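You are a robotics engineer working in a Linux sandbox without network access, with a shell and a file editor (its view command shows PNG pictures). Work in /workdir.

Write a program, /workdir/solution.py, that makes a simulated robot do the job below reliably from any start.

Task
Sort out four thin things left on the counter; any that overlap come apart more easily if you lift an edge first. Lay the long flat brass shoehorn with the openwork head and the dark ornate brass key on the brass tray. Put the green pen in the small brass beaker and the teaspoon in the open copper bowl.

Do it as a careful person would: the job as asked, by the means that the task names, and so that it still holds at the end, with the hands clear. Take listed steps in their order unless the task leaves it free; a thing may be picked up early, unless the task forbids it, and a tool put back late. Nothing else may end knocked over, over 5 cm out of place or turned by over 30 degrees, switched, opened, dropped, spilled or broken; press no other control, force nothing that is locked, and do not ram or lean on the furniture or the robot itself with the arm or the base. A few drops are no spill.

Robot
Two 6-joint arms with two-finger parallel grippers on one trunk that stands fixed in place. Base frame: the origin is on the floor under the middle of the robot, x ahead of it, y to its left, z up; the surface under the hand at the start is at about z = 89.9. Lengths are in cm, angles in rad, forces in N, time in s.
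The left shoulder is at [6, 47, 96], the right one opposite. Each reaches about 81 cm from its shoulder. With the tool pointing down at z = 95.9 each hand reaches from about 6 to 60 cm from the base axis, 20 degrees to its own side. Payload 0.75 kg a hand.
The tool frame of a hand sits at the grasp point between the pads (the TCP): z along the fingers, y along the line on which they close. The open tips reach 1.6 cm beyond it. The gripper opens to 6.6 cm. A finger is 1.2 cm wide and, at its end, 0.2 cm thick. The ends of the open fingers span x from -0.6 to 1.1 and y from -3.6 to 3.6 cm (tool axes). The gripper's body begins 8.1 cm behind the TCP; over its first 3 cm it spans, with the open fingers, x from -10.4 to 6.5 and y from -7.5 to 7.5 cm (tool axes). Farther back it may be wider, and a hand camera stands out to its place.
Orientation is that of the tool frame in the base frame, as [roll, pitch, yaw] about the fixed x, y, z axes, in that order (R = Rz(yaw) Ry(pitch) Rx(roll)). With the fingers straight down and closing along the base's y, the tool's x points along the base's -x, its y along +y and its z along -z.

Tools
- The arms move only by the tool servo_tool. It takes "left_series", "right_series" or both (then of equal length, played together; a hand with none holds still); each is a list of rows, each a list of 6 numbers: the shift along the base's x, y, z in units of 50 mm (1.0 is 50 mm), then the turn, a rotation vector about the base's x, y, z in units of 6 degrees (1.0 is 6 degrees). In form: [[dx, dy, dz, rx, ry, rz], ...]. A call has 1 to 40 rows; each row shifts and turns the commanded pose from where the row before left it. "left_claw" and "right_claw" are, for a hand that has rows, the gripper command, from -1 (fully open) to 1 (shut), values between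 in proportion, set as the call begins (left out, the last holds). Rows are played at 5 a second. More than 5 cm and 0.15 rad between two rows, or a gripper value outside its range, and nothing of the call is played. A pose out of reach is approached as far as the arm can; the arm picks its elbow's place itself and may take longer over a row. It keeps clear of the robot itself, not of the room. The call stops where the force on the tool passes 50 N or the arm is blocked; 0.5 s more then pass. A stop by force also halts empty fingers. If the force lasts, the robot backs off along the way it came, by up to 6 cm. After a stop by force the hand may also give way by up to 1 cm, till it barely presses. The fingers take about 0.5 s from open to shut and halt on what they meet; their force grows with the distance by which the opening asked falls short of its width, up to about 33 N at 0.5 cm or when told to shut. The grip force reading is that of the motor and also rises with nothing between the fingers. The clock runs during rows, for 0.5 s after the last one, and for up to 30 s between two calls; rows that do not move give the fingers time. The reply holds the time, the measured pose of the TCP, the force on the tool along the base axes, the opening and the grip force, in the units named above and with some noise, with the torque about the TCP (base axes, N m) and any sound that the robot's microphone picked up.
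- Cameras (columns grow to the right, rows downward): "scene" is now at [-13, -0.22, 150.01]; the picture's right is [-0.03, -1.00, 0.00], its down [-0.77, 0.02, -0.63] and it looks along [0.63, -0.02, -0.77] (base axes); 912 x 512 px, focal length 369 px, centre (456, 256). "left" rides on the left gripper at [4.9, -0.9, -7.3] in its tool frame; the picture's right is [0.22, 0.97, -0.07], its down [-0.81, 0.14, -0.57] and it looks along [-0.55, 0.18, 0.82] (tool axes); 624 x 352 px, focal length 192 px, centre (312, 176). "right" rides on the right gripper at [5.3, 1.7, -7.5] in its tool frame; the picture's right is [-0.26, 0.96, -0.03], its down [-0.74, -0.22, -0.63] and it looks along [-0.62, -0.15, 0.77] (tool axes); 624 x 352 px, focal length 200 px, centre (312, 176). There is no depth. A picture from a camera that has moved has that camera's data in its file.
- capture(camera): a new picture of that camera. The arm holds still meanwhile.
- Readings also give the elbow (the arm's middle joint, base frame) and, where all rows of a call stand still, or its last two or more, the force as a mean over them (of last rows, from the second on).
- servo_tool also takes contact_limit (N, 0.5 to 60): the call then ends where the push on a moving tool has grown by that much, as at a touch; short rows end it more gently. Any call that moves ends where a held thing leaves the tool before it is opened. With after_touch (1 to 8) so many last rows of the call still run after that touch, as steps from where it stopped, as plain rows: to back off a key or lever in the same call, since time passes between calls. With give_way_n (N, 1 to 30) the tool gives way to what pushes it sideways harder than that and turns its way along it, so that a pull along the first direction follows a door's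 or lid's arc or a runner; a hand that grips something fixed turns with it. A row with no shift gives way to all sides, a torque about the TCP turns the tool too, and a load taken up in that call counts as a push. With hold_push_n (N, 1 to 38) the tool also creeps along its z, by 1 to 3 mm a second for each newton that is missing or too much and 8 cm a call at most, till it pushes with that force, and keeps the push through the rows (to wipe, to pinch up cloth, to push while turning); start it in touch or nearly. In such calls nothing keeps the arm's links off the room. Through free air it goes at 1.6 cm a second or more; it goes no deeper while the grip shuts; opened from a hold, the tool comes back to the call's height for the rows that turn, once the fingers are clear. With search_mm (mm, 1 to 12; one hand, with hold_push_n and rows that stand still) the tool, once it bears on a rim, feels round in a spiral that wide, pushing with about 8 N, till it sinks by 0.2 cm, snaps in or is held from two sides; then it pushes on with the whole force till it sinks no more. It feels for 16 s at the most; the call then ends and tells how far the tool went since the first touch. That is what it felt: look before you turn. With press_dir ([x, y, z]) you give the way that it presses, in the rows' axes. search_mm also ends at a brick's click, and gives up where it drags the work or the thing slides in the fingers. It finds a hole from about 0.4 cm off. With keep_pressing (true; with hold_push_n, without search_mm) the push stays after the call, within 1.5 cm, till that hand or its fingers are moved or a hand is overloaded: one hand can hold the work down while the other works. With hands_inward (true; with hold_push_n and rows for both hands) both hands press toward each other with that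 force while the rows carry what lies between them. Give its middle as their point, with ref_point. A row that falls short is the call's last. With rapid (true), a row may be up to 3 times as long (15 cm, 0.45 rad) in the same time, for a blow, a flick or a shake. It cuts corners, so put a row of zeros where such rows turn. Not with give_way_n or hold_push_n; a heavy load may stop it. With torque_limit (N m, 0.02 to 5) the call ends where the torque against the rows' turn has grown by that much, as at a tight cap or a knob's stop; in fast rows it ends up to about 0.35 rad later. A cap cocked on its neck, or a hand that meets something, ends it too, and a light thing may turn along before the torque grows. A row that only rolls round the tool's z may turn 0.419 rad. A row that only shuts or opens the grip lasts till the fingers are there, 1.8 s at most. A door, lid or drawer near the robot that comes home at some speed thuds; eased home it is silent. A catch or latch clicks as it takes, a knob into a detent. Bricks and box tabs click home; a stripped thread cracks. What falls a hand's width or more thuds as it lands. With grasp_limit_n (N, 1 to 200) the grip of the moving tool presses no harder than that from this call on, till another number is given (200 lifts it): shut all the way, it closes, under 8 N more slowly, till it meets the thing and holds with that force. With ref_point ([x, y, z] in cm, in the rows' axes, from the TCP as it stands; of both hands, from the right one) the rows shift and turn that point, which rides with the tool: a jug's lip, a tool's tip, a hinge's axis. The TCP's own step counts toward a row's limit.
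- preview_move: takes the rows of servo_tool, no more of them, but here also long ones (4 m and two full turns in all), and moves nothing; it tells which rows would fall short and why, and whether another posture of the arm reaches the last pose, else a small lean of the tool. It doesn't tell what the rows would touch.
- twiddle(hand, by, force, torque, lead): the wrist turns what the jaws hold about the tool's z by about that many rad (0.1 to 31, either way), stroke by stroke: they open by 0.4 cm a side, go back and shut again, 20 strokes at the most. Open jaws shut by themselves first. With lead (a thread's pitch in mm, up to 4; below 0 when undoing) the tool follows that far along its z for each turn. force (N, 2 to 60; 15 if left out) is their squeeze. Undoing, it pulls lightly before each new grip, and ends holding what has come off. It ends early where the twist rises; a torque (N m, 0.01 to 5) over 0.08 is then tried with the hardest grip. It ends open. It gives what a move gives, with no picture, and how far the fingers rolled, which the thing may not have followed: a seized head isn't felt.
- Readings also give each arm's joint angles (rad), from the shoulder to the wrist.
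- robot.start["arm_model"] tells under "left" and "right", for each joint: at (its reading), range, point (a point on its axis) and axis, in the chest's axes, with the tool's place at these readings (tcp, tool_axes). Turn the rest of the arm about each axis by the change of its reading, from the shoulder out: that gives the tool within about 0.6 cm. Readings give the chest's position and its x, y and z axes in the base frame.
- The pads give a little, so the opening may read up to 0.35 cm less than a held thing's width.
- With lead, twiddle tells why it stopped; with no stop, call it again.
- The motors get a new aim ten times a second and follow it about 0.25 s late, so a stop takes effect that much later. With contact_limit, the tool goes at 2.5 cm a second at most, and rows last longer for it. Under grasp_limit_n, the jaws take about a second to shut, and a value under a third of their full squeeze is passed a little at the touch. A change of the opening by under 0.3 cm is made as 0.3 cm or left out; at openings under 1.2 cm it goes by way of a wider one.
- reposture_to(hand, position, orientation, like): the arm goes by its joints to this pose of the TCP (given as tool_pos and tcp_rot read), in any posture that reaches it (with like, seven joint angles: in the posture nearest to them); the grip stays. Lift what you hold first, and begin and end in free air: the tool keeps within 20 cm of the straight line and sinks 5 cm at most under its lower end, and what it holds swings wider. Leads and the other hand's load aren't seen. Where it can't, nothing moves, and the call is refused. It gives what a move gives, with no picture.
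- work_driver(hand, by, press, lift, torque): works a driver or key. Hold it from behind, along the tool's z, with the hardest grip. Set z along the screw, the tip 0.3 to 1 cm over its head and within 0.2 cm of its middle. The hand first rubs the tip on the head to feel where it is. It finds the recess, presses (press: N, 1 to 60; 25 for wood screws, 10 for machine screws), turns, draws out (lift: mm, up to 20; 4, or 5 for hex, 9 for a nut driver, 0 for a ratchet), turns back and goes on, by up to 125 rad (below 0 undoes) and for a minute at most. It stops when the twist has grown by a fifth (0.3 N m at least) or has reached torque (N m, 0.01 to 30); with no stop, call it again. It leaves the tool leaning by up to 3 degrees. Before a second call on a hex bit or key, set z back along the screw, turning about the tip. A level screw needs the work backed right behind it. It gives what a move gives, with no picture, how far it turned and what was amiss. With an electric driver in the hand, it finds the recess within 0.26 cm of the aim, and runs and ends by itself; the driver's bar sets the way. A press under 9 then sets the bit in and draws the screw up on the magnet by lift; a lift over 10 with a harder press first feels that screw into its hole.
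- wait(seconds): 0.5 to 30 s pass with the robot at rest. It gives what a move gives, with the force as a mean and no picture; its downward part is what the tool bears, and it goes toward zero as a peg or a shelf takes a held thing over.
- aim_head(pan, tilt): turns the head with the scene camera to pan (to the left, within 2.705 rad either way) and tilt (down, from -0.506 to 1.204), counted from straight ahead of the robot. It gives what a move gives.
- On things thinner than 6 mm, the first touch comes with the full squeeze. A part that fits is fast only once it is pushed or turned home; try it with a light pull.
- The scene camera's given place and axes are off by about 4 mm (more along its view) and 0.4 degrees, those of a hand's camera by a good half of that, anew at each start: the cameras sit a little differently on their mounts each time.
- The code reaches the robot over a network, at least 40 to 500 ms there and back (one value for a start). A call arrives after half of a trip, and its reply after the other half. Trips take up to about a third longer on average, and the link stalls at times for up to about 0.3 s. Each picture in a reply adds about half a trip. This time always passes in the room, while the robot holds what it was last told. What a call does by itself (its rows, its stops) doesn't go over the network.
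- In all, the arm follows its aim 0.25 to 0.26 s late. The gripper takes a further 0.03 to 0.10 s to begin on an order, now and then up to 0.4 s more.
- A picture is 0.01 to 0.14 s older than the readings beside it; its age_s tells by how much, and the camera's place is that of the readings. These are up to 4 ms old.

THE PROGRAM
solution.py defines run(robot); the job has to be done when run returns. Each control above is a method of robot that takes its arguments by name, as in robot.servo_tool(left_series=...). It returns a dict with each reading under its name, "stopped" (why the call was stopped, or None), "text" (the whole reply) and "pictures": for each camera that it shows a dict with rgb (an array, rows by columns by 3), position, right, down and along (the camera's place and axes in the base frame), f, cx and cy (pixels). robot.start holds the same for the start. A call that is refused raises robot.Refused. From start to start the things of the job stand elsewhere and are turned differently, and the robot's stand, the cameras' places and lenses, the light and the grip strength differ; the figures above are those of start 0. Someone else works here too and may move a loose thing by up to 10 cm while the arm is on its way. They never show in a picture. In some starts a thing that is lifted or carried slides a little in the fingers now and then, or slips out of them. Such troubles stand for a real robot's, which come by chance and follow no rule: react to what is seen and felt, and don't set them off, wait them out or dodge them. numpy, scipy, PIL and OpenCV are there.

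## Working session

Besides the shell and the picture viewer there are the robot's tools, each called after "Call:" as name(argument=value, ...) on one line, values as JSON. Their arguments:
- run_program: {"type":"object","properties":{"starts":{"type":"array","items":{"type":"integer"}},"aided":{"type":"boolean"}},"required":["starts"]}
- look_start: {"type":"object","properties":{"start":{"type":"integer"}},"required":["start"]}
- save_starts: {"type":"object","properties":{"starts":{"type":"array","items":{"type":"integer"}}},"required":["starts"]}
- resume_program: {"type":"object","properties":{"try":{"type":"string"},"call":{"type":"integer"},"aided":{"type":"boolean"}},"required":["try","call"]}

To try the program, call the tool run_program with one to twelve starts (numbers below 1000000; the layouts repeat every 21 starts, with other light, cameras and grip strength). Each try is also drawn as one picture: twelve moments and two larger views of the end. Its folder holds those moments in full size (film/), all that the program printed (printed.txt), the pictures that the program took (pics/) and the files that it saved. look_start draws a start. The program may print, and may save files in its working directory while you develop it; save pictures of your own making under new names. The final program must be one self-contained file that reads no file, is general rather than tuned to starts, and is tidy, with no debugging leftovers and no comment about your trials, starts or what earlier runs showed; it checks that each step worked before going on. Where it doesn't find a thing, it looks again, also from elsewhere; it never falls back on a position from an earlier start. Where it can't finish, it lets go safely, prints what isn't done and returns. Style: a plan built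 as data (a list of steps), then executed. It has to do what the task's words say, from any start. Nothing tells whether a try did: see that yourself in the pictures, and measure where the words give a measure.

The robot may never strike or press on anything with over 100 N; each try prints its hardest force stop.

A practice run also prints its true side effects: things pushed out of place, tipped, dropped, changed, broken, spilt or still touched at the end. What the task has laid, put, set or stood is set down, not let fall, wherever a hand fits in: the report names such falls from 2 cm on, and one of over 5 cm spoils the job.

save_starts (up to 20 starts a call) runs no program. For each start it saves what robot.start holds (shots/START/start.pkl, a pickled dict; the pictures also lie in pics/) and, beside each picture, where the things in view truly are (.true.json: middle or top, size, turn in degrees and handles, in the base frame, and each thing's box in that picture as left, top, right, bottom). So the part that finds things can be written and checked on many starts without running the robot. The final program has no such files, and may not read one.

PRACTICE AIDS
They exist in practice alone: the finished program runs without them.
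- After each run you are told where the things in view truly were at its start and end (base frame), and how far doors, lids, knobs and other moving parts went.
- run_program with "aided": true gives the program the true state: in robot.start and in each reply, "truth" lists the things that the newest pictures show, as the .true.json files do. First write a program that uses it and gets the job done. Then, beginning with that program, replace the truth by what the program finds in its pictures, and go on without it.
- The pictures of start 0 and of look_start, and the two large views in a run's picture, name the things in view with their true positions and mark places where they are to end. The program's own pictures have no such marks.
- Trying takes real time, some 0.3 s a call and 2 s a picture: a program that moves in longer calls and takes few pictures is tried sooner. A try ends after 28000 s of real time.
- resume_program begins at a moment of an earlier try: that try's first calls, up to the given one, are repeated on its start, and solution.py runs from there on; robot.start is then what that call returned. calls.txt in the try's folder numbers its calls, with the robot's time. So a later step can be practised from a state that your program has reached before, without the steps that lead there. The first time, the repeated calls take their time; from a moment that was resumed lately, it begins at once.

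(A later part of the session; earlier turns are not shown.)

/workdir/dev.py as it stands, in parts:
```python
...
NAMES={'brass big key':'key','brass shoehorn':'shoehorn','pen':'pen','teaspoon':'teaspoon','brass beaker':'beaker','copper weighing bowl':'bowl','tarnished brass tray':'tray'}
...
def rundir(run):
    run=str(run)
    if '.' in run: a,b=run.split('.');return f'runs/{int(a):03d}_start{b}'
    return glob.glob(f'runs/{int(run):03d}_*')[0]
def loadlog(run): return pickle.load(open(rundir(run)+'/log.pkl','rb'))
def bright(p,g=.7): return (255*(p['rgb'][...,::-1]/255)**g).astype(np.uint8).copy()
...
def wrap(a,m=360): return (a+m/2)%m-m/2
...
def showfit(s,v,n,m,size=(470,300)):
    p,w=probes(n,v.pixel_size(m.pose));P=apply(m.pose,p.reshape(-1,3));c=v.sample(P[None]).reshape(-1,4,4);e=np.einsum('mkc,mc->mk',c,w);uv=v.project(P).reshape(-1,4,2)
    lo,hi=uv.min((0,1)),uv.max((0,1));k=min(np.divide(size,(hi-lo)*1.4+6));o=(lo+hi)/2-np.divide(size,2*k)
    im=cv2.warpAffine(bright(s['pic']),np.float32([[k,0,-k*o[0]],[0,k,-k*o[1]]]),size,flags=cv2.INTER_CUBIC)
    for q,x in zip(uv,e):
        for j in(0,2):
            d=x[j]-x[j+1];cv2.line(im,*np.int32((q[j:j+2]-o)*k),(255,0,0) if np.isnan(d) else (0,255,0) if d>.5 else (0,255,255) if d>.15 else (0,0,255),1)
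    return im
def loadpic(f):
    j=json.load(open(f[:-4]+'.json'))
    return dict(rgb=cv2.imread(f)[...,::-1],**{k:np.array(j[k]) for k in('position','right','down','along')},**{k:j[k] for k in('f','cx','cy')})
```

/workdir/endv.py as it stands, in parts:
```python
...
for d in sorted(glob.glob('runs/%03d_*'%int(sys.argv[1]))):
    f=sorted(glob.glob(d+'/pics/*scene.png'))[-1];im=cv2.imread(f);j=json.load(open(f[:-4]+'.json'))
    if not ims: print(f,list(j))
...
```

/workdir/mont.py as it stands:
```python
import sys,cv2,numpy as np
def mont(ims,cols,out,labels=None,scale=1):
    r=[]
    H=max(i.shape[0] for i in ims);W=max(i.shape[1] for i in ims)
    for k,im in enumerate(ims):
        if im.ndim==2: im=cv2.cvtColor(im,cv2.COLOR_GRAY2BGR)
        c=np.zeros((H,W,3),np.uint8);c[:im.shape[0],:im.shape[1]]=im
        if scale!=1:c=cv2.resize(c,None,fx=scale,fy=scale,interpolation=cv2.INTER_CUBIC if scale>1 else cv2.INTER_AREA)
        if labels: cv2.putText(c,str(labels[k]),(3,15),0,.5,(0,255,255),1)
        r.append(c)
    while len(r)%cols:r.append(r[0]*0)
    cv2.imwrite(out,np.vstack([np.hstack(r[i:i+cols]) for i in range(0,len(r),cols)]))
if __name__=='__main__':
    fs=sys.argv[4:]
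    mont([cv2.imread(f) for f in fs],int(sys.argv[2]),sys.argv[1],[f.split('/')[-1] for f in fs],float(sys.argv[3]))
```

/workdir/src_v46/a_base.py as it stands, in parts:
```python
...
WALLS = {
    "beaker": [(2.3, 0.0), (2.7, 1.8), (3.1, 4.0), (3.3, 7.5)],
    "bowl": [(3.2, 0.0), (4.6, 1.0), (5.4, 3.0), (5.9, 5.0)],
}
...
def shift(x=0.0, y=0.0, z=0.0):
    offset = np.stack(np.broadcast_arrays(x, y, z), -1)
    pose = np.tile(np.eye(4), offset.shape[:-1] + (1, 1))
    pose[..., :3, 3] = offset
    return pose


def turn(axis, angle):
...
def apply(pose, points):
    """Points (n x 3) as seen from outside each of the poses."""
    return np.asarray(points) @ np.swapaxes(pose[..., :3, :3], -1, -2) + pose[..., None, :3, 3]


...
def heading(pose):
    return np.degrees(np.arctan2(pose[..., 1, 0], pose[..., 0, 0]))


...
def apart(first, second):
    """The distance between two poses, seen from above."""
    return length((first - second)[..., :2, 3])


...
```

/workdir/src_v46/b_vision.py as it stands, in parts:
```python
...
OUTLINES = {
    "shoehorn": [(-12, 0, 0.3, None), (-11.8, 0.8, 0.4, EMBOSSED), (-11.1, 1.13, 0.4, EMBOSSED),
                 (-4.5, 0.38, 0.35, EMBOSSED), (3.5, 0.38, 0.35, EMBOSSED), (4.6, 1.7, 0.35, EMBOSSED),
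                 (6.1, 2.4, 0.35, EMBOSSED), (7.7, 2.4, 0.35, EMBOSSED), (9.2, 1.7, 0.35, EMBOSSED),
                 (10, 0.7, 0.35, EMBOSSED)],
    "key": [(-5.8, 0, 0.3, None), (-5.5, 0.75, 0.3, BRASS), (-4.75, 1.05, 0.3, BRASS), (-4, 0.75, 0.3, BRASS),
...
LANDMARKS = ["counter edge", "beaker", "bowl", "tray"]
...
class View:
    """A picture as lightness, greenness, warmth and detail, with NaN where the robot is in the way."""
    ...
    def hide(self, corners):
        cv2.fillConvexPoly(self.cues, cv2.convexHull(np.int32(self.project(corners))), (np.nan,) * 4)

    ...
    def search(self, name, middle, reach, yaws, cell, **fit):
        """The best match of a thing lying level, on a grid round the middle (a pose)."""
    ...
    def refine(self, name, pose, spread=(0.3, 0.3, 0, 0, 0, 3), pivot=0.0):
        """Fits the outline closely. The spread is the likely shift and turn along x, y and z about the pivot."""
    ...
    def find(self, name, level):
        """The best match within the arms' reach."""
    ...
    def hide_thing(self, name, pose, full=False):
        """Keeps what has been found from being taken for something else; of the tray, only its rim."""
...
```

```bash
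cd /workdir && cat > t61.py <<'EOF'
from dev import *
T=shift(67.2,-24.6,89.5)@turn('z',-86)
ims=[]
for n in('005_scene','071_scene','201_scene','203_right'):
    p=loadpic(f'runs/046_start274/pics/{n}.png');v=View(p);r=v.refine('tray',T)
    ims.append(showfit(dict(pic=p),v,'tray',r,(640,330)))
cv2.imwrite('tmp/z.png',np.vstack([np.hstack(ims[:2]),np.hstack(ims[2:])]))
EOF
python3 t61.py
```

```text
(no output)
```

View /workdir/tmp/z.png

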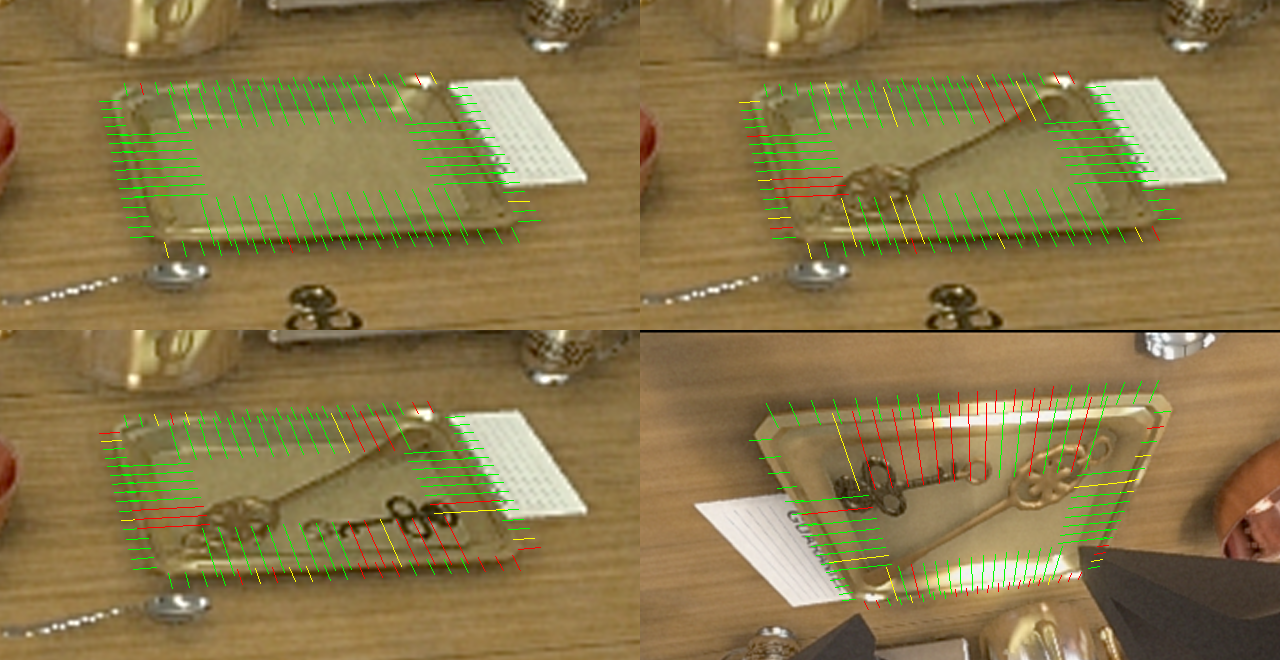

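```bash
cd /workdir && cat > t62.py <<'EOF'
from dev import *
import copy
OUTLINES['tray rim']=OUTLINES['tray'][:6];LANDMARKS.append('tray rim')
for d in sorted(glob.glob('runs/026_*')+glob.glob('runs/030_*')+glob.glob('runs/046_*')):
    fs=sorted(glob.glob(d+'/pics/*scene.png'));out=d[5:]
    v=View(loadpic(fs[1]));m0=v.find('tray',90);out+=' first %.2f rim %.2f |'%(m0.score,v.refine('tray rim',m0.pose).score)
    v=View(loadpic(fs[-1]))
    for n in('tray','tray rim'):
        m=v.search(n,m0.pose,(12,12),np.arange(0,180,4),.5)
        w=copy.deepcopy(v);w.hide(apply(m.pose,[(x,y,.9) for x in(-14,14) for y in(-10,10)]))
        f=w.search(n,shift(56,0,90),(25,46),np.arange(0,180,4),.5)
        out+=' %s %.2f d %.1f a %3.0f false %.2f at %2.0f |'%(n,m.score,apart(m.pose,m0.pose),wrap(heading(m.pose)-heading(m0.pose),180),f.score,apart(f.pose,m0.pose))
    for n in WALLS:
        m=v.find(n,90);w=copy.deepcopy(v);w.hide_thing(n,m.pose);f=w.find(n,90)
        out+=' %s %.2f/%.2f'%(n,m.score,f.score)
    print(out,flush=True)
EOF
python3 t62.py
```

```text
026_start20 first 0.68 rim 0.70 | tray 0.46 d 0.2 a   1 false 0.25 at 71 | tray rim 0.69 d 0.5 a   1 false 0.13 at 20 | beaker 0.61/0.19 bowl 0.55/0.15
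026_start210 first 0.69 rim 0.68 | tray 0.54 d 0.1 a  -0 false 0.10 at  7 | tray rim 0.68 d 0.5 a   1 false 0.13 at 43 | beaker 0.67/0.12 bowl 0.55/0.17
026_start211 first 0.67 rim 0.66 | tray 0.49 d 0.4 a   1 false 0.19 at 40 | tray rim 0.67 d 0.1 a   0 false 0.20 at 42 | beaker 0.60/0.11 bowl 0.55/0.16
026_start212 first 0.67 rim 0.64 | tray 0.46 d 0.3 a  -1 false 0.13 at 27 | tray rim 0.63 d 0.1 a  -0 false 0.15 at  9 | beaker 0.51/0.14 bowl 0.60/0.19
026_start213 first 0.71 rim 0.70 | tray 0.51 d 0.2 a  -1 false 0.09 at 13 | tray rim 0.69 d 0.1 a   0 false 0.12 at 36 | beaker 0.69/0.14 bowl 0.57/0.20
026_start214 first 0.70 rim 0.71 | tray 0.54 d 0.1 a  -0 false 0.12 at 29 | tray rim 0.71 d 0.1 a   0 false 0.16 at 40 | beaker 0.70/0.18 bowl 0.55/0.18
026_start215 first 0.71 rim 0.71 | tray 0.63 d 0.1 a   0 false 0.08 at 11 | tray rim 0.72 d 0.0 a   0 false 0.17 at 31 | beaker 0.63/0.16 bowl 0.59/0.24
026_start216 first 0.67 rim 0.67 | tray 0.44 d 0.3 a  -0 false 0.13 at 19 | tray rim 0.67 d 0.5 a  -0 false 0.13 at 20 | beaker 0.64/0.25 bowl 0.43/0.15
026_start217 first 0.61 rim 0.53 | tray 0.42 d 0.2 a  -1 false 0.15 at 13 | tray rim 0.53 d 0.2 a  -1 false 0.18 at  5 | beaker 0.45/0.10 bowl 0.59/0.18
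026_start218 first 0.65 rim 0.63 | tray 0.30 d 0.1 a   0 false 0.09 at  9 | tray rim 0.64 d 0.1 a   0 false 0.18 at 20 | beaker 0.58/0.15 bowl 0.61/0.23
026_start219 first 0.69 rim 0.67 | tray 0.57 d 0.2 a   0 false 0.11 at 29 | tray rim 0.67 d 0.4 a  -0 false 0.12 at 11 | beaker 0.53/0.09 bowl 0.55/0.16
026_start230 first 0.68 rim 0.64 | tray 0.57 d 0.1 a   0 false 0.20 at 72 | tray rim 0.64 d 0.0 a   0 false 0.17 at 35 | beaker 0.61/0.10 bowl 0.60/0.19
030_start220 first 0.67 rim 0.64 | tray 0.62 d 0.2 a   1 false 0.15 at 35 | tray rim 0.61 d 0.2 a  -1 false 0.15 at  3 | beaker 0.52/0.06 bowl 0.57/0.16
030_start221 first 0.70 rim 0.70 | tray 0.57 d 0.1 a  -0 false 0.12 at 22 | tray rim 0.70 d 0.1 a  -1 false 0.06 at 22 | beaker 0.63/0.30 bowl 0.59/0.18
030_start222 first 0.60 rim 0.54 | tray 0.43 d 0.3 a  -0 false 0.21 at 49 | tray rim 0.55 d 0.2 a   1 false 0.18 at  8 | beaker 0.61/0.09 bowl 0.50/0.15
030_start223 first 0.74 rim 0.74 | tray 0.63 d 0.3 a  -0 false 0.09 at 18 | tray rim 0.74 d 0.1 a  -0 false 0.12 at 23 | beaker 0.55/0.21 bowl 0.52/0.20
030_start224 first 0.65 rim 0.70 | tray 0.53 d 0.2 a   3 false 0.11 at 12 | tray rim 0.71 d 0.5 a   2 false 0.13 at 39 | beaker 0.69/0.20 bowl 0.57/0.16
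030_start225 first 0.73 rim 0.73 | tray 0.56 d 0.5 a  -1 false 0.14 at 70 | tray rim 0.73 d 0.1 a   0 false 0.10 at 40 | beaker 0.58/0.25 bowl 0.58/0.17
030_start226 first 0.62 rim 0.57 | tray 0.48 d 0.4 a  -1 false 0.13 at 13 | tray rim 0.57 d 0.1 a   0 false 0.13 at 14 | beaker 0.52/0.04 bowl 0.55/0.20
030_start227 first 0.64 rim 0.59 | tray 0.42 d 0.1 a   0 false 0.24 at 73 | tray rim 0.58 d 0.1 a  -1 false 0.13 at 22 | beaker 0.51/0.11 bowl 0.48/0.18
030_start228 first 0.72 rim 0.73 | tray 0.59 d 0.4 a   1 false 0.15 at 70 | tray rim 0.73 d 0.4 a   2 false 0.14 at  6 | beaker 0.67/0.07 bowl 0.60/0.23
030_start229 first 0.68 rim 0.66 | tray 0.48 d 0.3 a  -0 false 0.12 at 11 | tray rim 0.66 d 0.1 a  -0 false 0.13 at  4 | beaker 0.62/0.12 bowl 0.57/0.21
030_start251 first 0.71 rim 0.73 | tray 0.55 d 0.7 a  -0 false 0.21 at 72 | tray rim 0.73 d 0.5 a   1 false 0.18 at 21 | beaker 0.64/0.08 bowl 0.57/0.20
030_start260 first 0.67 rim 0.68 | tray 0.54 d 0.4 a   3 false 0.33 at 73 | tray rim 0.69 d 0.5 a   3 false 0.18 at 20 | beaker 0.62/0.07 bowl 0.59/0.16
046_start273 first 0.71 rim 0.69 | tray 0.52 d 0.4 a   0 false 0.13 at 10 | tray rim 0.68 d 0.2 a   0 false 0.12 at 11 | beaker 0.66/0.15 bowl 0.56/0.19
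046_start274 first 0.51 rim 0.39 | tray 0.20 d 0.1 a  -1 false 0.21 at 11 | tray rim 0.36 d 0.3 a   1 false 0.20 at 42 | beaker 0.63/0.20 bowl 0.57/0.18
046_start275 first 0.64 rim 0.59 | tray 0.45 d 0.1 a  -0 false 0.13 at 25 | tray rim 0.57 d 0.4 a   0 false 0.16 at  7 | beaker 0.67/0.15 bowl 0.60/0.20
046_start276 first 0.70 rim 0.69 | tray 0.55 d 0.2 a  -1 false 0.11 at 29 | tray rim 0.68 d 0.0 a   0 false 0.15 at 36 | beaker 0.70/0.15 bowl 0.58/0.17
046_start277 first 0.68 rim 0.69 | tray 0.47 d 0.1 a  -0 false 0.10 at  8 | tray rim 0.69 d 0.2 a  -0 false 0.16 at 44 | beaker 0.71/0.11 bowl 0.58/0.17
046_start278 first 0.64 rim 0.59 | tray 0.45 d 0.1 a   0 false 0.12 at 12 | tray rim 0.60 d 0.1 a   0 false 0.21 at 21 | beaker 0.47/0.15 bowl 0.59/0.19
046_start279 first 0.69 rim 0.68 | tray 0.53 d 0.8 a  -0 false 0.09 at 13 | tray rim 0.68 d 0.9 a  -0 false 0.10 at  9 | beaker 0.59/0.18 bowl 0.57/0.18
046_start280 first 0.60 rim 0.53 | tray 0.40 d 0.3 a   3 false 0.20 at 14 | tray rim 0.53 d 0.3 a   0 false 0.16 at 43 | beaker 0.56/0.16 bowl 0.54/0.17
046_start281 first 0.63 rim 0.61 | tray 0.46 d 0.0 a   1 false 0.23 at 73 | tray rim 0.59 d 0.1 a   2 false 0.12 at 24 | beaker 0.49/0.07 bowl 0.53/0.16
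046_start282 first 0.70 rim 0.68 | tray 0.60 d 0.2 a  -1 false 0.10 at 12 | tray rim 0.68 d 0.1 a  -0 false 0.14 at 38 | beaker 0.56/0.18 bowl 0.56/0.18
046_start283 first 0.71 rim 0.71 | tray 0.58 d 0.3 a  -1 false 0.18 at 36 | tray rim 0.71 d 0.1 a  -0 false 0.27 at 36 | beaker 0.66/0.20 bowl 0.59/0.17
046_start291 first 0.65 rim 0.62 | tray 0.57 d 0.2 a   1 false 0.34 at 71 | tray rim 0.63 d 0.1 a   2 false 0.16 at 71 | beaker 0.63/0.10 bowl 0.57/0.15
```

View /workdir/runs/046_start278/film.png

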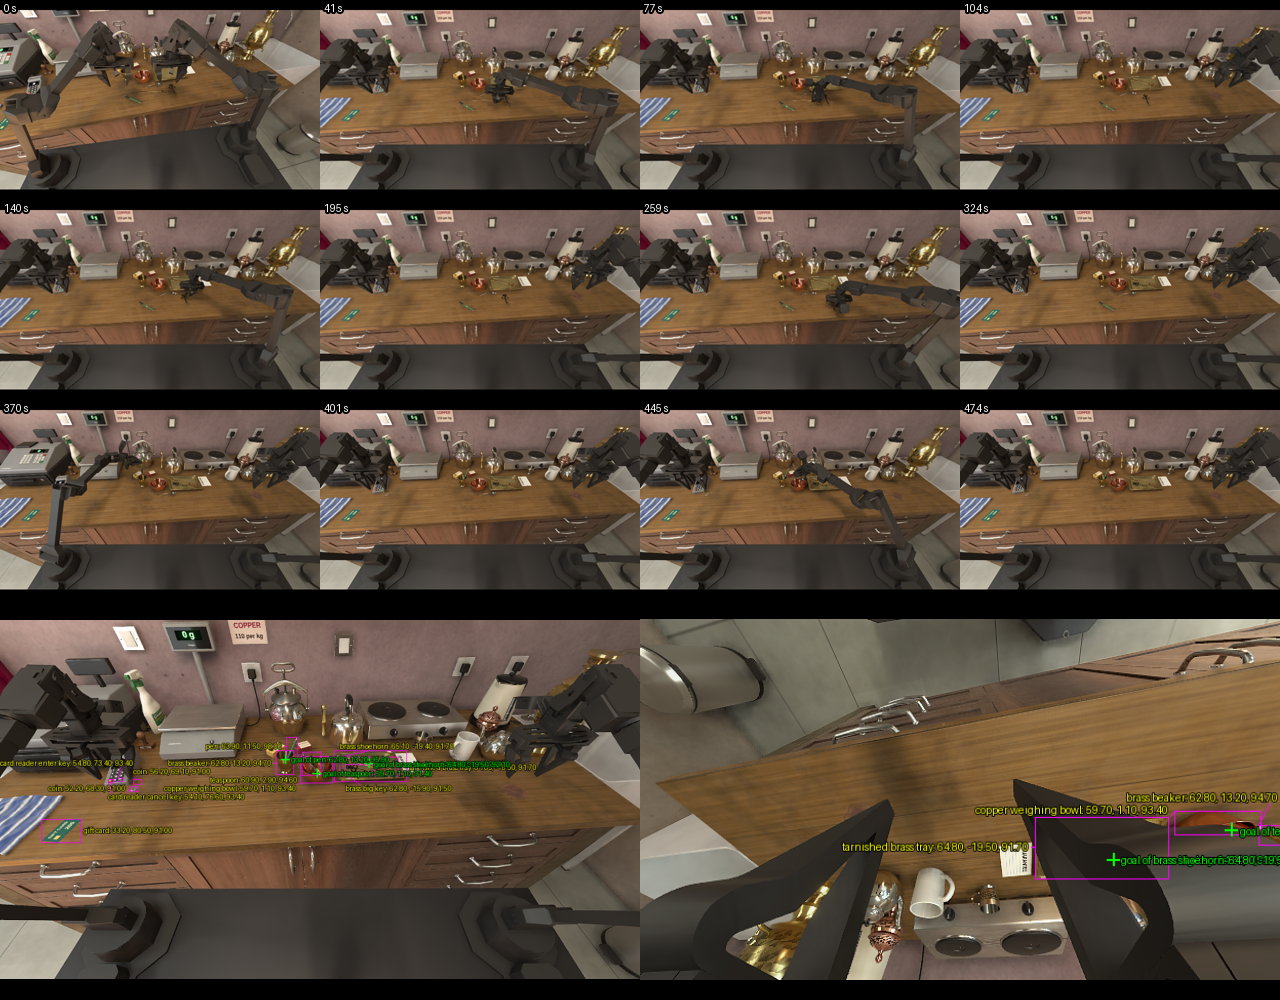

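```bash
cd /workdir && sh mk.sh src/z_spy.py && cat trace.py rep.py t52.py; awk '{printf "%s:%s:%s ",$1,$2,substr($4,1,1)}' runs/046_start278/calls.txt | cut -c600-2600
```

```text
1238 solution.py
from dev import *
import sys
run=sys.argv[1];t0,t1=map(float,sys.argv[2:4]);names=sys.argv[4:]
L=loadlog(run);n=-1
for name,k,r in L:
    if name=='note': continue
    n+=1
    if name!='servo_tool' or not t0<=r['time']<=t1: continue
    h='left' if 'left_series' in k else 'right';rows=np.array(k[h+'_series'])
    print(n,r['time'],h[0],len(rows),rows.sum(0)[:3]*5,r[h+'_tool_pos'],'F',r[h+'_wrist_force'][2],'w',r[h+'_gripper_width'],[(t['centre'],t['yaw'],t['tilt']) for m in names for t in r.get('truth',[]) if NAMES.get(t['name'])==m],*[l for l in r['text'].split('\n') if not l.startswith(('left_','right_','chest','head','time',h+' joints','truth'))])
from dev import *
import sys
def rep(run,verbose=True):
    L=loadlog(run);T={};q=None;line='';fs={};n=-1;sl=[]
    def tp(nm):
        t=T[nm];return shift(*t['centre'][:2],0)@turn('z',t['yaw']+{'shoehorn':-90,'key':90}.get(nm,0))
    print('==',run);first=True;ws=[]
    for name,k,r in L:
        if name!='note':
            n+=1
            if 'time' in r:q=r
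            for t in r.get('truth',[]):
                if t['name'] in NAMES:T[NAMES[t['name']]]=t
            continue
        ro=r.get('route');h=ro and ro['side']
        if h: P=shift(*q[h+'_tool_pos']);P[:3,:3]=Rot.from_euler('xyz',q[h+'_tcp_rot']).as_matrix();w=q[h+'_gripper_width']
        if k=='>survey': fs=[]
        if k[0]=='=' and k not in('=find_close','=find_held'): fs.append('%s%s%.2f'%('' if k in('=find_around','=find_on_tray') else ' '+r['name'][:2],{'=find':'','=find_on_tray':'T','=find_in_vessel':'V','=find_around':'A'}[k],r['score']))
        if k=='<survey':
            e={m:(p-tp(m))[:2,3] for m,p in r['poses'].items() if m in T}
            if line: print(line)
            line='';print(' #%d t%.0f'%(n,q['time']),''.join(fs).replace('0.','.'),*([' lev %.2f'%(r['level']-T['beaker']['foot_top_z'][0]),np.median(list(e.values()),0)] if e else []),*['BAD %s %s'%(m,v) for m,v in e.items() if length(v)>2.2])
        if k=='>take':
            it=r['args'][0];g=r['poses'][it]@ro['grasp'];line='   %s %s>%s c%.1f g%.1f l%.0f c%.0f s%+.0f|'%(it,h[0],ro['place'],ro['cost'],ro['gx'],np.degrees(np.arcsin(g[2,0])),np.degrees(np.arcsin(g[2,1])),ro['grasp'][0,0]);C={m:tp(m) for m in FLOORS if m in T}
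        if k in('sight','=find_close'): line+=' %.2f'%r['score']
        if k=='<straddle': line+=' e%s'%(np.linalg.inv(P)@r['poses'][it]@ro['grasp'])[:3,3].round(1)
        if k=='<take': line+=' w%.2f off%s'%(w,r.get('off',np.zeros(3))[:2].round(1))
        if k=='=find' : last=r
        if k=='=find_held': line+=' H%.2f'%r['score']
        if k in('>line_up','<line_up') and T: line+=' pen%s'%(np.array(T['pen']['centre'])-apply(shift(z=0)@P@np.linalg.inv(ro['grasp']),[[0,0,.5]])[0]+np.r_[(r['poses']['beaker']-tp('beaker'))[:2,3],0]).round(1)
        if k=='>has_moved': known=r['poses'].get(r['args'][0],np.eye(4))
        if k=='<has_moved': line+=' m%.2f/%.1f'%(last['score'],length((last['pose']-known)[:2,3]))
        if k=='<bring':
            line+=' down dz%.1f sag%.1f w%.2f'%(P[2,3]-(ro['spot']@ro['grasp'])[2,3],ro['sag'],w)
            if T and ro['place'] in T: line+=' err%s'%(np.array(T[it]['centre'])-apply(ro['spot'],[[0,0,ITEMS[it].height]])[0]+np.r_[(r['poses'][ro['place']]-tp(ro['place']))[:2,3],0]).round(1)
        if k[0]=='!' and k!='!sight' and k!='!straddle': line+=' !!%s t%.0f %s'%(k,q['time'],r['why'][:64].split(': ')[-1])
        if k=='<park' and line and T: line+=' '+' '.join('%s moved %s'%(m,(tp(m)-C[m])[:2,3]) for m in C if length((tp(m)-C[m])[:2,3])>.35)
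    if line: print(line)
if __name__=='__main__':
    for a in sys.argv[1:]:
        for r in ([a] if '.' in a else [a+'.'+d.split('start')[1] for d in sorted(glob.glob('runs/%03d_*'%int(a)))]): rep(r)
from dev import *
import sys
for run in sys.argv[1:]:
    L=loadlog(run);n=-1;on=False
    for name,k,r in L:
        if name=='note':
            if k=='<straddle': on=True;it=r['args'][0];rt=r['route'];print('--',it,rt['side'],'flip',np.sign(rt['grasp'][0,0]),'lean',round(np.degrees(np.arcsin(rt['grasp'][0,2]))));c=0;print('    ',prev)
            continue
        n+=1
        if name!='servo_tool': continue
        h='left' if 'left_series' in k else 'right'
        prev=(n,r['time'],r[h+'_tool_pos'],'F',r[h+'_wrist_force'][2],'w',r[h+'_gripper_width'],'g',r[h+'_grasp_force'])
        if on:
            print('    ',prev,[(t['centre'],t['yaw'],t['tilt']) for t in r.get('truth',[]) if NAMES.get(t['name'])==it],'STOP' if r['stopped'] else '')
            c+=1
            if r['stopped'] or c>3: on=False
:123.9:s 62:124.0:c 63:125.2:s 64:126.2:s 65:127.1:s 66:128.1:s 67:129.1:s 68:130.1:s 69:131.1:s 70:132.1:s 71:133.1:s 72:133.1:c 73:135.1:s 74:136.7:s 75:138.3:s 76:139.9:s 77:141.8:s 78:145.1:s 79:145.1:c 80:162.2:s 81:162.3:c 82:162.5:c 83:165.1:s 84:165.2:c 85:166.7:s 86:167.7:s 87:167.8:c 88:168.9:s 89:169.9:s 90:170.9:s 91:171.9:s 92:172.9:s 93:173.9:s 94:174.9:s 95:175.8:s 96:176.8:s 97:177.0:c 98:178.9:s 99:181.3:s 100:182.9:s 101:184.4:s 102:186.1:s 103:188.1:s 104:195.1:s 105:195.1:c 106:213.2:s 107:213.3:c 108:213.6:c 109:216.1:s 110:216.2:c 111:218.0:s 112:219.6:s 113:221.6:s 114:228.4:s 115:228.5:c 116:245.8:s 117:245.8:c 118:246.1:c 119:248.5:s 120:248.6:c 121:250.4:s 122:251.6:s 123:252.6:s 124:252.7:c 125:253.8:s 126:254.8:s 127:255.8:s 128:256.8:s 129:257.8:s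 130:258.8:s 131:259.8:s 132:260.8:s 133:260.9:c 134:262.8:s 135:264.4:s 136:266.0:s 137:267.9:s 138:274.9:s 139:275.0:c 140:288.6:s 141:288.7:c 142:289.0:c 143:291.6:s 144:291.7:c 145:293.5:s 146:294.7:s 147:295.7:s 148:295.8:c 149:296.9:s 150:297.9:s 151:298.9:s 152:299.9:s 153:300.9:s 154:301.9:s 155:302.9:s 156:303.9:s 157:304.0:c 158:305.9:s 159:307.5:s 160:312.5:s 161:313.4:s 162:315.1:s 163:316.6:s 164:318.2:s 165:320.2:s 166:323.8:s 167:323.9:c 168:338.5:s 169:338.6:c 170:338.9:c 171:341.4:s 172:341.5:c 173:342.9:s 174:343.0:c 175:344.2:s 176:345.2:s 177:346.2:s 178:347.2:s 179:348.2:s 180:349.1:s 181:350.1:s 182:351.1:s 183:351.2:c 184:353.0:s 185:354.6:s 186:356.1:s 187:363.4:s 188:364.5:s 189:366.1:s 190:366.2:c 191:368.2:s 192:368.3:c 193:370.3:s 194:370.4:c 195:371.9:s 196:372.0:c 197:374.1:s 198:376.1:s 199:378.1:s 200:379.7:s 201:380.7:s 202:381.7:s 203:381.8:c 204:383.6:s 205:385.1:s 206:386.7:s 207:388.3:s 208:390.0:s 209:391.1:s 210:392.7:s 211:394.5:s 212:401.1:s 213:401.2:c 214:416.6:s 215:416.7:c 216:416.9:c 217:419.5:s 218:419.6:c 219:421.4:s 220:422.4:s 221:423.3:s 222:423.4:c 223:424.6:s 224:425.6:s 225:426.6:s 226:427.5:s 227:428.5:s 228:429.5:s 229:430.5:s 230:431.5:s 23
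```

Call:
run_program(starts=[278], aided=true)

```text
start 278: the program ran to its end; ended at 383 s after 231 calls; force stops 0; side effects: none; picture: runs/047_start278/film.png
truly, at the start (base frame, cm): brass big key middle [46.0, -18.8, 91.2], turned -86.0 degrees; tarnished brass tray middle [64.8, -19.5, 91.7], turned -86.0 degrees; teaspoon middle [51.7, -4.9, 91.6], turned -86.0 degrees; copper weighing bowl middle [59.7, 1.1, 93.4], turned -80.0 degrees; brass shoehorn middle [45.6, -6.5, 91.2], turned -6.0 degrees; pen middle [40.7, 9.4, 91.4], turned 53.0 degrees; brass beaker middle [62.7, 13.2, 94.7], turned -13.0 degrees
truly, at the end (base frame, cm): brass big key middle [59.4, -15.4, 91.9], turned -166.0 degrees; tarnished brass tray middle [64.8, -19.4, 91.7], turned -86.0 degrees; teaspoon middle [60.4, 3.0, 94.6], turned -141.0 degrees; copper weighing bowl middle [59.4, 1.0, 93.4], turned -81.0 degrees; brass shoehorn middle [65.3, -18.9, 91.8], turned -25.0 degrees; pen middle [64.0, 11.5, 98.0], turned 122.0 degrees; brass beaker middle [62.8, 13.1, 94.7], turned -13.0 degrees; coin middle [52.2, 68.3, 91.0], turned 94.0 degrees; gift card middle [33.2, 80.5, 91.0], turned -6.0 degrees; coin middle [56.2, 69.1, 91.0], turned 94.0 degrees; card reader enter key middle [54.8, 73.4, 93.4], slid to -0.0 (shut 0.0, open 0.2); card reader cancel key middle [54.1, 76.6, 93.4], slid to -0.0 (shut 0.0, open 0.2)
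truly, parts that move: card reader enter key slides from 0 (shut) to 2 (open) mm: -0 at the start, -0 to -0 on the way, -0 at the end; card reader cancel key slides from 0 (shut) to 2 (open) mm: -0 at the start, -0 to -0 on the way, -0 at the end; card reader five key slides from 0 (shut) to 2 (open) mm: -0 at the start, -0 to -0 on the way, -0 at the end; right stock cupboard door turns from 0 (shut) to 108 (open) degrees: 0 at the start, 0 to 0 on the way, 0 at the end; counter kettle bail turns from 0 (shut) to 70 (open) degrees: 0 at the start, 0 to 0 on the way, 0 at the end; left hot plate heat dial turns from 210 (shut) to 0 (open) degrees: 210 at the start, 210 to 210 on the way, 210 at the end; shop scale tare button slides from 0 (shut) to 2 (open) mm: -0 at the start, -0 to -0 on the way, -0 at the end; counter pressure cooker yoke turns from 0 (shut) to 70 (open) degrees: 0 at the start, 0 to 0 on the way, 0 at the end
The key: it is not between the fingers
The pen: it is not where it was seen
Done: shoehorn to the tray
Done: key to the tray
Done: pen to the beaker
Done: teaspoon to the bowl
```

```bash
cd /workdir && python3 rep.py 47.278 | cut -c1-260; python3 t52.py 47.278 | cut -c1-170| head -20; cat src/z_probe.py; cat > t63.py <<'EOF'
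from dev import *
import sys
d=rundir(sys.argv[1]);fs=[f for f in sorted(glob.glob(d+'/pics/*right.png'))]
print([f[-13:-10] for f in fs])
ims=[]
for n in sys.argv[2:]:
    im=bright(loadpic(f'{d}/pics/{n}_right.png'))[60:300,150:470];im=cv2.resize(im,None,fx=1.4,fy=1.4);cv2.putText(im,n,(4,20),0,.6,(255,255,255),2);ims.append(im)
while len(ims)%3: ims.append(ims[0]*0)
if ims: cv2.imwrite('tmp/z.png',np.vstack([np.hstack(ims[i:i+3]) for i in range(0,len(ims),3)]))
EOF
python3 t63.py 46.278
```

```text
== 47.278
 #4 t10  co.51 be.51 bo.60 tr.64 pe.56A.57T.03 te.67A.33T.15 ke.62 sh.62A.62T.15 ke.62A.16T.14  lev -0.90 [0.2  0.08]
 #21 t43  co.52 be.48 bo.61 tr.63 pe.56A.57T.03 te.68A.67T.16 ke.63 sh.63A.63T.14 ke.62A.63T.13  lev -0.12 [-0.74  0.25]
   shoehorn r>tray c2.6 g1.7 l-21 c0 s+1| 0.60 0.56 0.44 0.35 0.27 e[-0.6 -0.   0.2] w0.72 off[ 0.8 -1.4] m0.46/0.5 m0.26/0.4 down dz0.0 sag-0.1 w0.72 err[-0.1 -0.2  0.5] 
 #60 t100  co.51 be.48 bo.61 tr.53 pe.56A.57T.04 te.67A.67T.15 ke.65 sh.56A.44T.43 ke.65A.65T.13  lev -0.12 [ 0.18 -1.09]
   key r>tray c2.9 g-0.1 l-1 c2 s-1| 0.62 0.66 0.46 0.42 0.37 e[0.  0.2 0.1] !!!check_hold t126 it is not between the fingers !!!take t126 it is not between the fingers 
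 #84 t136  co.51 be.49 bo.61 tr.55 pe.57A.58T.05 te.65A.65T.15 ke.62 sh.53A.41T.46 ke.62A.64T.13  lev -0.12 [ 0.68 -0.98]
   key r>tray c3.3 g-0.1 l-1 c-3 s+1| 0.64 0.65 0.56 0.53 0.44 e[-0.1  0.   0.1] w0.84 off[ 0.6 -1.4] m0.30/0.0 m0.22/0.2 down dz0.0 sag0.0 w0.00 err[-0.7 -0.   0. ] 
 #124 t206  co.52 be.50 bo.61 tr.52 pe.56A.57T.05 te.67A.67T.14 ke.35 sh.52A.41T.44 ke.35A.36T.35  lev -0.12 [-0.08 -1.16]
   pen l>beaker c1.8 g-2.6 l4 c3 s+1| 0.38 0.47 -0.07 !!!take t223 it is not where it was seen 
 #134 t233  co.51 be.50 bo.60 tr.54 pe.54A.56T.06 te.67A.67T.15 ke.34 sh.53A.42T.44 ke.34A.35T.34  lev -0.12 [-0.11 -1.13]
   pen l>beaker c2.1 g-2.6 l4 c3 s+1| 0.43 0.48 0.49 0.46 0.46 e[ 0.1 -0.   0.2] w0.87 off[ 0.5 -0.5] pen[-0.2 -1.  -0.5] H0.49 H0.31 H0.49 pen[ 0.4 -0.   0.7] m0.47/0.2 m0.44/0.3 down dz-0.3 sag0.2 w0.87 err[ 0.1 -0.2  0.6] 
 #186 t312  co.51 be.48 bo.61 tr.53 peV.23 pe.09A.11T.06 te.67A.67T.15 ke.34 sh.54A.42T.44 ke.34A.35T.34  lev -0.12 [-0.14 -0.28]
   teaspoon r>bowl c6.2 g0.3 l-7 c-14 s+1| 0.54 0.70 0.47 0.35 0.55 e[ 0.4 -0.7  0.1] w0.19 off[ 1.1 -0. ] m0.41/0.4 m0.29/0.5 down dz-0.2 sag0.1 w0.19 err[-1.2  0.6  0.5] 
 #231 t383  co.51 be.46 bo.58 tr.53 peV.24 pe.13A.14T.06 teV.40 te.17A.12T.07 ke.35 sh.56A.41T.43 ke.35A.37T.36  lev -0.12 [0.47 0.21]
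-- shoehorn right flip 1.0 lean -21
     (39, 72.0, [45.54, -9.4, 92.29], 'F', 16.4, 'w', 2.77, 'g', 1.3)
     (41, 74.2, [45.44, -9.25, 92.27], 'F', 10.2, 'w', 0.72, 'g', 32.6) [([45.4, -6.4, 91.2], -5.0, 90)] 
     (43, 75.9, [45.47, -9.3, 93.69], 'F', -1.2, 'w', 0.72, 'g', 32.9) [([45.5, -6.5, 92.8], -5.0, 91)] 
     (44, 77.5, [45.49, -9.36, 94.96], 'F', -5.4, 'w', 0.72, 'g', 33.0) [([45.5, -6.6, 94.1], -5.0, 91)] 
     (46, 81.6, [63.41, -22.41, 99.54], 'F', 4.1, 'w', 0.72, 'g', 33.0) [([64.5, -20.5, 98.6], -24.0, 88)] 
-- key right flip -1.0 lean 0
     (76, 124.6, [46.73, -19.95, 92.53], 'F', 18.6, 'w', 2.62, 'g', 0.7)
     (78, 126.5, [46.86, -19.89, 92.77], 'F', 14.3, 'w', 0.0, 'g', 23.7) [([46.4, -18.8, 91.2], -83.0, 89)] 
     (79, 128.1, [46.82, -19.96, 92.54], 'F', 11.1, 'w', 1.9, 'g', 0.1) [([46.4, -18.6, 91.2], -85.0, 89)] 
     (80, 129.7, [46.81, -19.89, 94.31], 'F', -3.8, 'w', 1.9, 'g', 0.1) [([46.4, -18.6, 91.2], -85.0, 89)] 
     (81, 131.3, [46.71, -19.92, 95.28], 'F', -9.2, 'w', 1.9, 'g', 0.1) [([46.4, -18.6, 91.2], -85.0, 89)] 
-- key right flip 1.0 lean 0
     (102, 167.0, [46.07, -19.79, 92.47], 'F', 20.4, 'w', 2.62, 'g', 1.0)
     (104, 169.0, [46.27, -19.99, 92.47], 'F', 11.8, 'w', 0.84, 'g', 33.3) [([46.7, -19.1, 91.2], -92.0, 89)] 
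     (106, 170.7, [46.23, -19.86, 94.13], 'F', -3.4, 'w', 0.84, 'g', 33.1) [([46.7, -18.9, 93.0], -92.0, 91)] 
     (107, 172.3, [46.2, -19.84, 95.43], 'F', -2.6, 'w', 0.84, 'g', 32.9) [([46.7, -18.9, 94.3], -92.0, 92)] 
     (109, 181.0, [54.77, -17.79, 98.86], 'F', -4.8, 'w', 0.84, 'g', 32.8) [([54.1, -16.9, 97.8], 81.0, 69)] 
-- pen left flip 1.0 lean 7
     (149, 259.6, [47.3, 11.11, 92.61], 'F', 18.4, 'w', 2.93, 'g', 0.1)


# ================= development only: compares the tracked command with the robot's
_follow=Arm.follow
def _probe(arm):
    w=arm.wrist(arm.command);s=length(w);d=w/s*(66-s)
    t=arm.robot._r.preview_move(**{arm.side+'_series':[[*(d/5).tolist(),0,0,0]]})['text']
    m=re.findall(r"short by ([\d.]+) cm",t)
    note('=probe',side=arm.side,span=s,short=float(m[0]) if m else None,text=t,time=arm.reading['time'],sag=arm.sag,q=arm.reading[arm.side+'_joint angles'][3],z=arm.height)
def _f(arm,*a,**k):
    try: _follow(arm,*a,**k)
    finally: _probe(arm)
Arm.follow=_f
['000', '029', '031', '036', '046', '071', '073', '076', '088', '100', '102', '105', '116', '130', '132', '142', '144', '148', '158', '168', '170', '174', '183', '245', '247', '251', '260']
```

```bash
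cd /workdir; python3 trace.py 47.278 72 92 shoehorn | cut -c1-190; python3 trace.py 47.278 115 128 key | cut -c1-190;  python3 trace.py 47.278 167 200 key | cut -c1-190; ls runs/*/log.pkl | tr '\n' ' ' | sed 's/runs\///g; s/\/log.pkl//g; s/_start/./g'
```

```text
39 72.0 r 2 [-0.01 -0.09 -0.3 ] [45.54, -9.4, 92.29] F 16.4 w 2.77 [([45.6, -6.5, 91.2], -6.0, 89)]
41 74.2 r 4 [0. 0. 0.] [45.44, -9.25, 92.27] F 10.2 w 0.72 [([45.4, -6.4, 91.2], -5.0, 90)]
43 75.9 r 5 [0.16 0.13 4.49] [45.47, -9.3, 93.69] F -1.2 w 0.72 [([45.5, -6.5, 92.8], -5.0, 91)]
44 77.5 r 5 [-0.01 -0.01  1.58] [45.49, -9.36, 94.96] F -5.4 w 0.72 [([45.5, -6.6, 94.1], -5.0, 91)]
46 81.6 r 17 [ 17.86 -12.86   2.11] [63.41, -22.41, 99.54] F 4.1 w 0.72 [([64.5, -20.5, 98.6], -24.0, 88)]
47 83.4 r 6 [ 0.21  0.52 -2.4 ] [63.64, -21.81, 97.15] F 6.4 w 0.72 [([64.6, -19.7, 96.2], -24.0, 88)]
50 86.2 r 7 [-0.02 -0.08 -2.5 ] [63.65, -21.86, 94.66] F 5.4 w 0.72 [([64.6, -19.7, 93.7], -24.0, 88)]
51 87.4 r 3 [-0.03 -0.03 -0.76] [63.59, -21.87, 93.91] F 4.9 w 0.72 [([64.6, -19.8, 93.0], -24.0, 88)]
52 88.4 r 2 [ 0.03 -0.02 -0.3 ] [63.63, -21.85, 93.62] F 6.2 w 0.72 [([64.6, -19.7, 92.7], -24.0, 88)]
55 90.8 r 4 [0. 0. 0.] [63.56, -21.84, 93.46] F 5.6 w 1.94 [([65.3, -18.9, 91.8], -25.0, 91)]
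66 115.4 r 5 [ 0.54  0.59 -1.37] [46.34, -20.09, 94.16] F 0.6 w 2.58 [([46.0, -18.9, 91.2], -86.0, 89)]
68 116.7 r 2 [0.36 0.12 0.  ] [46.64, -19.92, 94.09] F -2.7 w 2.58 [([46.0, -18.9, 91.2], -86.0, 89)]
69 117.7 r 2 [ 0.06 -0.05 -0.47] [46.73, -19.85, 93.81] F 2.5 w 2.58 [([46.0, -18.9, 91.2], -86.0, 89)]
70 118.6 r 2 [-0.03 -0.12 -0.3 ] [46.88, -19.77, 93.71] F 6.2 w 2.58 [([46.0, -18.9, 91.2], -86.0, 89)]
71 119.6 r 2 [-0.18 -0.2  -0.3 ] [46.76, -20.05, 93.16] F 4.6 w 2.58 [([46.0, -18.9, 91.2], -86.0, 89)]
72 120.6 r 2 [-0.06  0.08 -0.3 ] [46.72, -20.11, 92.95] F 5.2 w 2.58 [([46.0, -18.9, 91.2], -86.0, 89)]
73 121.6 r 2 [-0.02  0.14 -0.3 ] [46.7, -20.03, 92.81] F 6.1 w 2.58 [([46.0, -18.9, 91.2], -86.0, 89)]
74 122.6 r 2 [ 0.    0.06 -0.3 ] [46.71, -19.95, 92.57] F 5.1 w 2.58 [([46.0, -18.9, 91.2], -86.0, 89)]
75 123.6 r 2 [-0.01 -0.02 -0.3 ] [46.73, -19.95, 92.53] F 13.6 w 2.62 [([46.0, -18.9, 91.2], -86.0, 89)]
76 124.6 r 2 [-0.03 -0.02 -0.3 ] [46.73, -19.95, 92.53] F 18.6 w 2.62 [([46.0, -18.9, 91.2], -86.0, 89)]
78 126.5 r 4 [0. 0. 0.] [46.86, -19.89, 92.77] F 14.3 w 0.0 [([46.4, -18.8, 91.2], -83.0, 89)]
102 167.0 r 2 [-0.04 -0.06 -0.3 ] [46.07, -19.79, 92.47] F 20.4 w 2.62 [([46.4, -18.6, 91.2], -85.0, 89)]
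104 169.0 r 4 [0. 0. 0.] [46.27, -19.99, 92.47] F 11.8 w 0.84 [([46.7, -19.1, 91.2], -92.0, 89)]
106 170.7 r 5 [0.18 0.12 4.61] [46.23, -19.86, 94.13] F -3.4 w 0.84 [([46.7, -18.9, 93.0], -92.0, 91)]
107 172.3 r 5 [-0.02 -0.01  1.34] [46.2, -19.84, 95.43] F -2.6 w 0.84 [([46.7, -18.9, 94.3], -92.0, 92)]
109 181.0 r 40 [8.87 1.91 1.85] [54.77, -17.79, 98.86] F -4.8 w 0.84 [([54.1, -16.9, 97.8], 81.0, 69)]
110 185.2 r 18 [3.86 0.83 0.  ] [58.76, -16.96, 98.69] F -5.3 w 0.0 [([59.0, -15.3, 97.7], -158.0, 102)]
111 186.8 r 5 [ 0.67  0.03 -1.41] [59.34, -16.85, 97.37] F -2.1 w 0.0 [([59.4, -15.3, 96.1], -163.0, 87)]
114 189.6 r 7 [ 0.09 -0.08 -2.5 ] [59.64, -16.77, 95.4] F 6.6 w 0.0 [([59.7, -15.2, 94.1], -163.0, 87)]
115 191.0 r 4 [-0.21 -0.16 -1.13] [59.45, -16.91, 94.01] F 6.0 w 0.0 [([59.6, -15.3, 92.9], -160.0, 94)]
116 192.0 r 2 [-0.02 -0.02 -0.33] [59.42, -16.96, 93.8] F 6.7 w 0.0 [([59.6, -15.3, 92.7], -158.0, 96)]
119 194.4 r 4 [0. 0. 0.] [59.44, -16.98, 93.8] F 3.8 w 1.9 [([59.4, -15.4, 91.9], -166.0, 92)]
120 196.0 r 5 [0.02 0.01 3.49] [59.46, -17.01, 94.4] F -4.2 w 1.9 [([59.4, -15.4, 91.9], -166.0, 92)]
121 197.6 r 5 [-0.08 -0.05  2.4 ] [59.38, -17.09, 96.53] F -8.5 w 1.9 [([59.4, -15.4, 91.9], -166.0, 92)]
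122 199.6 r 7 [-1.96 -0.66  5.42] [57.73, -17.82, 102.13] F -8.7 w 1.9 [([59.4, -15.4, 91.9], -166.0, 92)]
002.0 003.3 004.0 005.1 005.16 005.2 005.3 005.4 005.6 008.1 009.1 009.2 010.11 010.12 010.5 010.7 010.8 010.9 012.10 012.13 012.14 012.3 012.4 012.5 012.6 012.9 013.15 013.16 013.17 013.18 013.19 013.21 013.22 013.29 014.18 014.22 014.25 014.40 015.25 015.42 015.44 015.45 015.46 015.47 015.49 015.50 015.53 015.54 021.117 021.155 021.166 021.174 021.185 021.24 021.46 021.49 022.155 022.22 022.37 023.22 023.32 023.35 023.43 023.48 023.58 024.189 024.190 024.191 024.192 024.193 024.194 024.195 024.196 024.197 024.198 024.199 024.205 025.190 025.191 025.195 025.74 025.75 025.76 025.77 025.78 025.79 025.80 025.81 025.82 027.232 027.236 027.238 027.239 027.240 027.242 028.218 029.218 031.220 031.228 031.260 034.220 035.220 036.220 043.220 047.278 
```

```bash
cd /workdir && cat > t64.py <<'EOF'
from dev import *
import sys
rows={}
runs=[a+'.'+d.split('start')[1].split('/')[0] for a in sys.argv[1:] for d in sorted(glob.glob('runs/%03d_*/log.pkl'%int(a)))]
for run in runs:
    L=loadlog(run);T={};on=None;cmd=None
    for name,k,r in L:
        if name=='note':
            if k=='>bring':
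                ro=r['route'];it=r['held'];h=ro['side'];z0=q[h+'_tool_pos'][2];cmd=z0+ro['sag']
                on=dict(sag0=ro['sag'],z0=z0,goal=(ro['spot']@ro['grasp'])[2,3],tr=[],place=ro['place'],t0=T[it]['foot_top_z'][0]-T['beaker']['foot_top_z'][0]) if T else None
            if k=='!bring': on=None
            if k=='>has_moved' and on and 'n' not in on: on['n']=len(on['tr'])
            if k=='<bring' and on:
                tr=on['tr'];i=0
                while tr[i][0]==40: i+=1
                fl=T['beaker']['foot_top_z'][0]
                if on['place']=='tray':
                    rows.setdefault(it,[]).append([on['sag0'],tr[i][1]-tr[i][2],tr[i][2]-on['goal'],tr[on['n']-1][2]-on['goal'],on['t0'],tr[i][3]-fl,tr[i][4]-fl,tr[on['n']-1][3]-fl,tr[on['n']-1][4]-fl,tr[-1][3]-fl,tr[-1][4]-fl,sum(t[0] for t in tr[:i+1])])
                on=None
            continue
        if 'time' in r:q=r
        for t in r.get('truth',[]):
            if t['name'] in NAMES:T[NAMES[t['name']]]=t
        if on and name=='servo_tool':
            s=np.array(k[h+'_series']);cmd+=5*s[:,2].sum();on['tr'].append((len(s),cmd,r[h+'_tool_pos'][2],T[it]['centre'][2],T[it]['foot_top_z'][0]))
print('sag0 sag1 | read over goal: travel, risen | foot at lift | travel centre foot | risen centre foot | release centre foot | rows')
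for it,R in rows.items():
    print(it,len(R));print(np.percentile(R,[0,5,25,50,75,95,100],axis=0).round(1))
    R=np.array(R);print('fit sag1 on sag0',np.polyfit(R[:,0],R[:,1],1))
EOF
python3 t64.py 21 22 23 24 25 27 47
```

```text
sag0 sag1 | read over goal: travel, risen | foot at lift | travel centre foot | risen centre foot | release centre foot | rows
shoehorn 48
[[ 1.8 -0.5  2.3  3.1  0.2  3.1  0.6  3.8  0.6  0.8 -1.2  3. ]
 [ 1.9 -0.2  2.9  3.1  2.   4.1  2.   4.1  2.6  0.9 -0.8  5.8]
 [ 2.1  0.1  3.4  3.5  2.3  4.5  3.   4.6  3.2  1.1 -0.4  9. ]
 [ 2.3  0.9  4.1  3.7  2.4  5.2  3.7  5.   3.6  1.2  0.  14.5]
 [ 2.5  2.1  5.2  4.1  2.6  6.8  5.3  5.4  4.1  1.5  0.2 17. ]
 [ 3.2  2.7  6.1  4.6  2.8  7.3  6.   6.   4.4  2.   0.5 31.3]
 [ 3.9  3.4  6.4  5.   2.9  7.7  6.7  6.2  4.6  2.2  0.9 56. ]]
fit sag1 on sag0 [ 0.5  -0.11]
key 46
[[ 0.5 -0.9  2.8  3.2 -0.5  0.6  0.2  0.6  0.2  0.6 -1.3  4. ]
 [ 0.9 -0.4  3.1  3.4 -0.   4.2  2.5  4.3  2.6  0.8 -1.2  6.2]
 [ 1.3  0.1  3.6  3.5  2.5  5.4  3.4  5.1  3.1  1.1 -0.4 14. ]
 [ 1.6  0.3  4.7  3.6  2.6  6.4  4.6  5.3  3.5  1.6 -0.  17. ]
 [ 1.9  0.4  5.   3.9  2.8  6.8  5.   5.7  4.   1.9  0.1 18. ]
 [ 2.8  1.6  6.   4.4  3.   7.5  5.4  6.3  4.6  2.4  0.3 46.5]
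 [ 3.1  3.   6.6  5.4  3.1  8.   6.5  7.5  4.7  2.8  0.5 59. ]]
fit sag1 on sag0 [ 0.54 -0.56]
```

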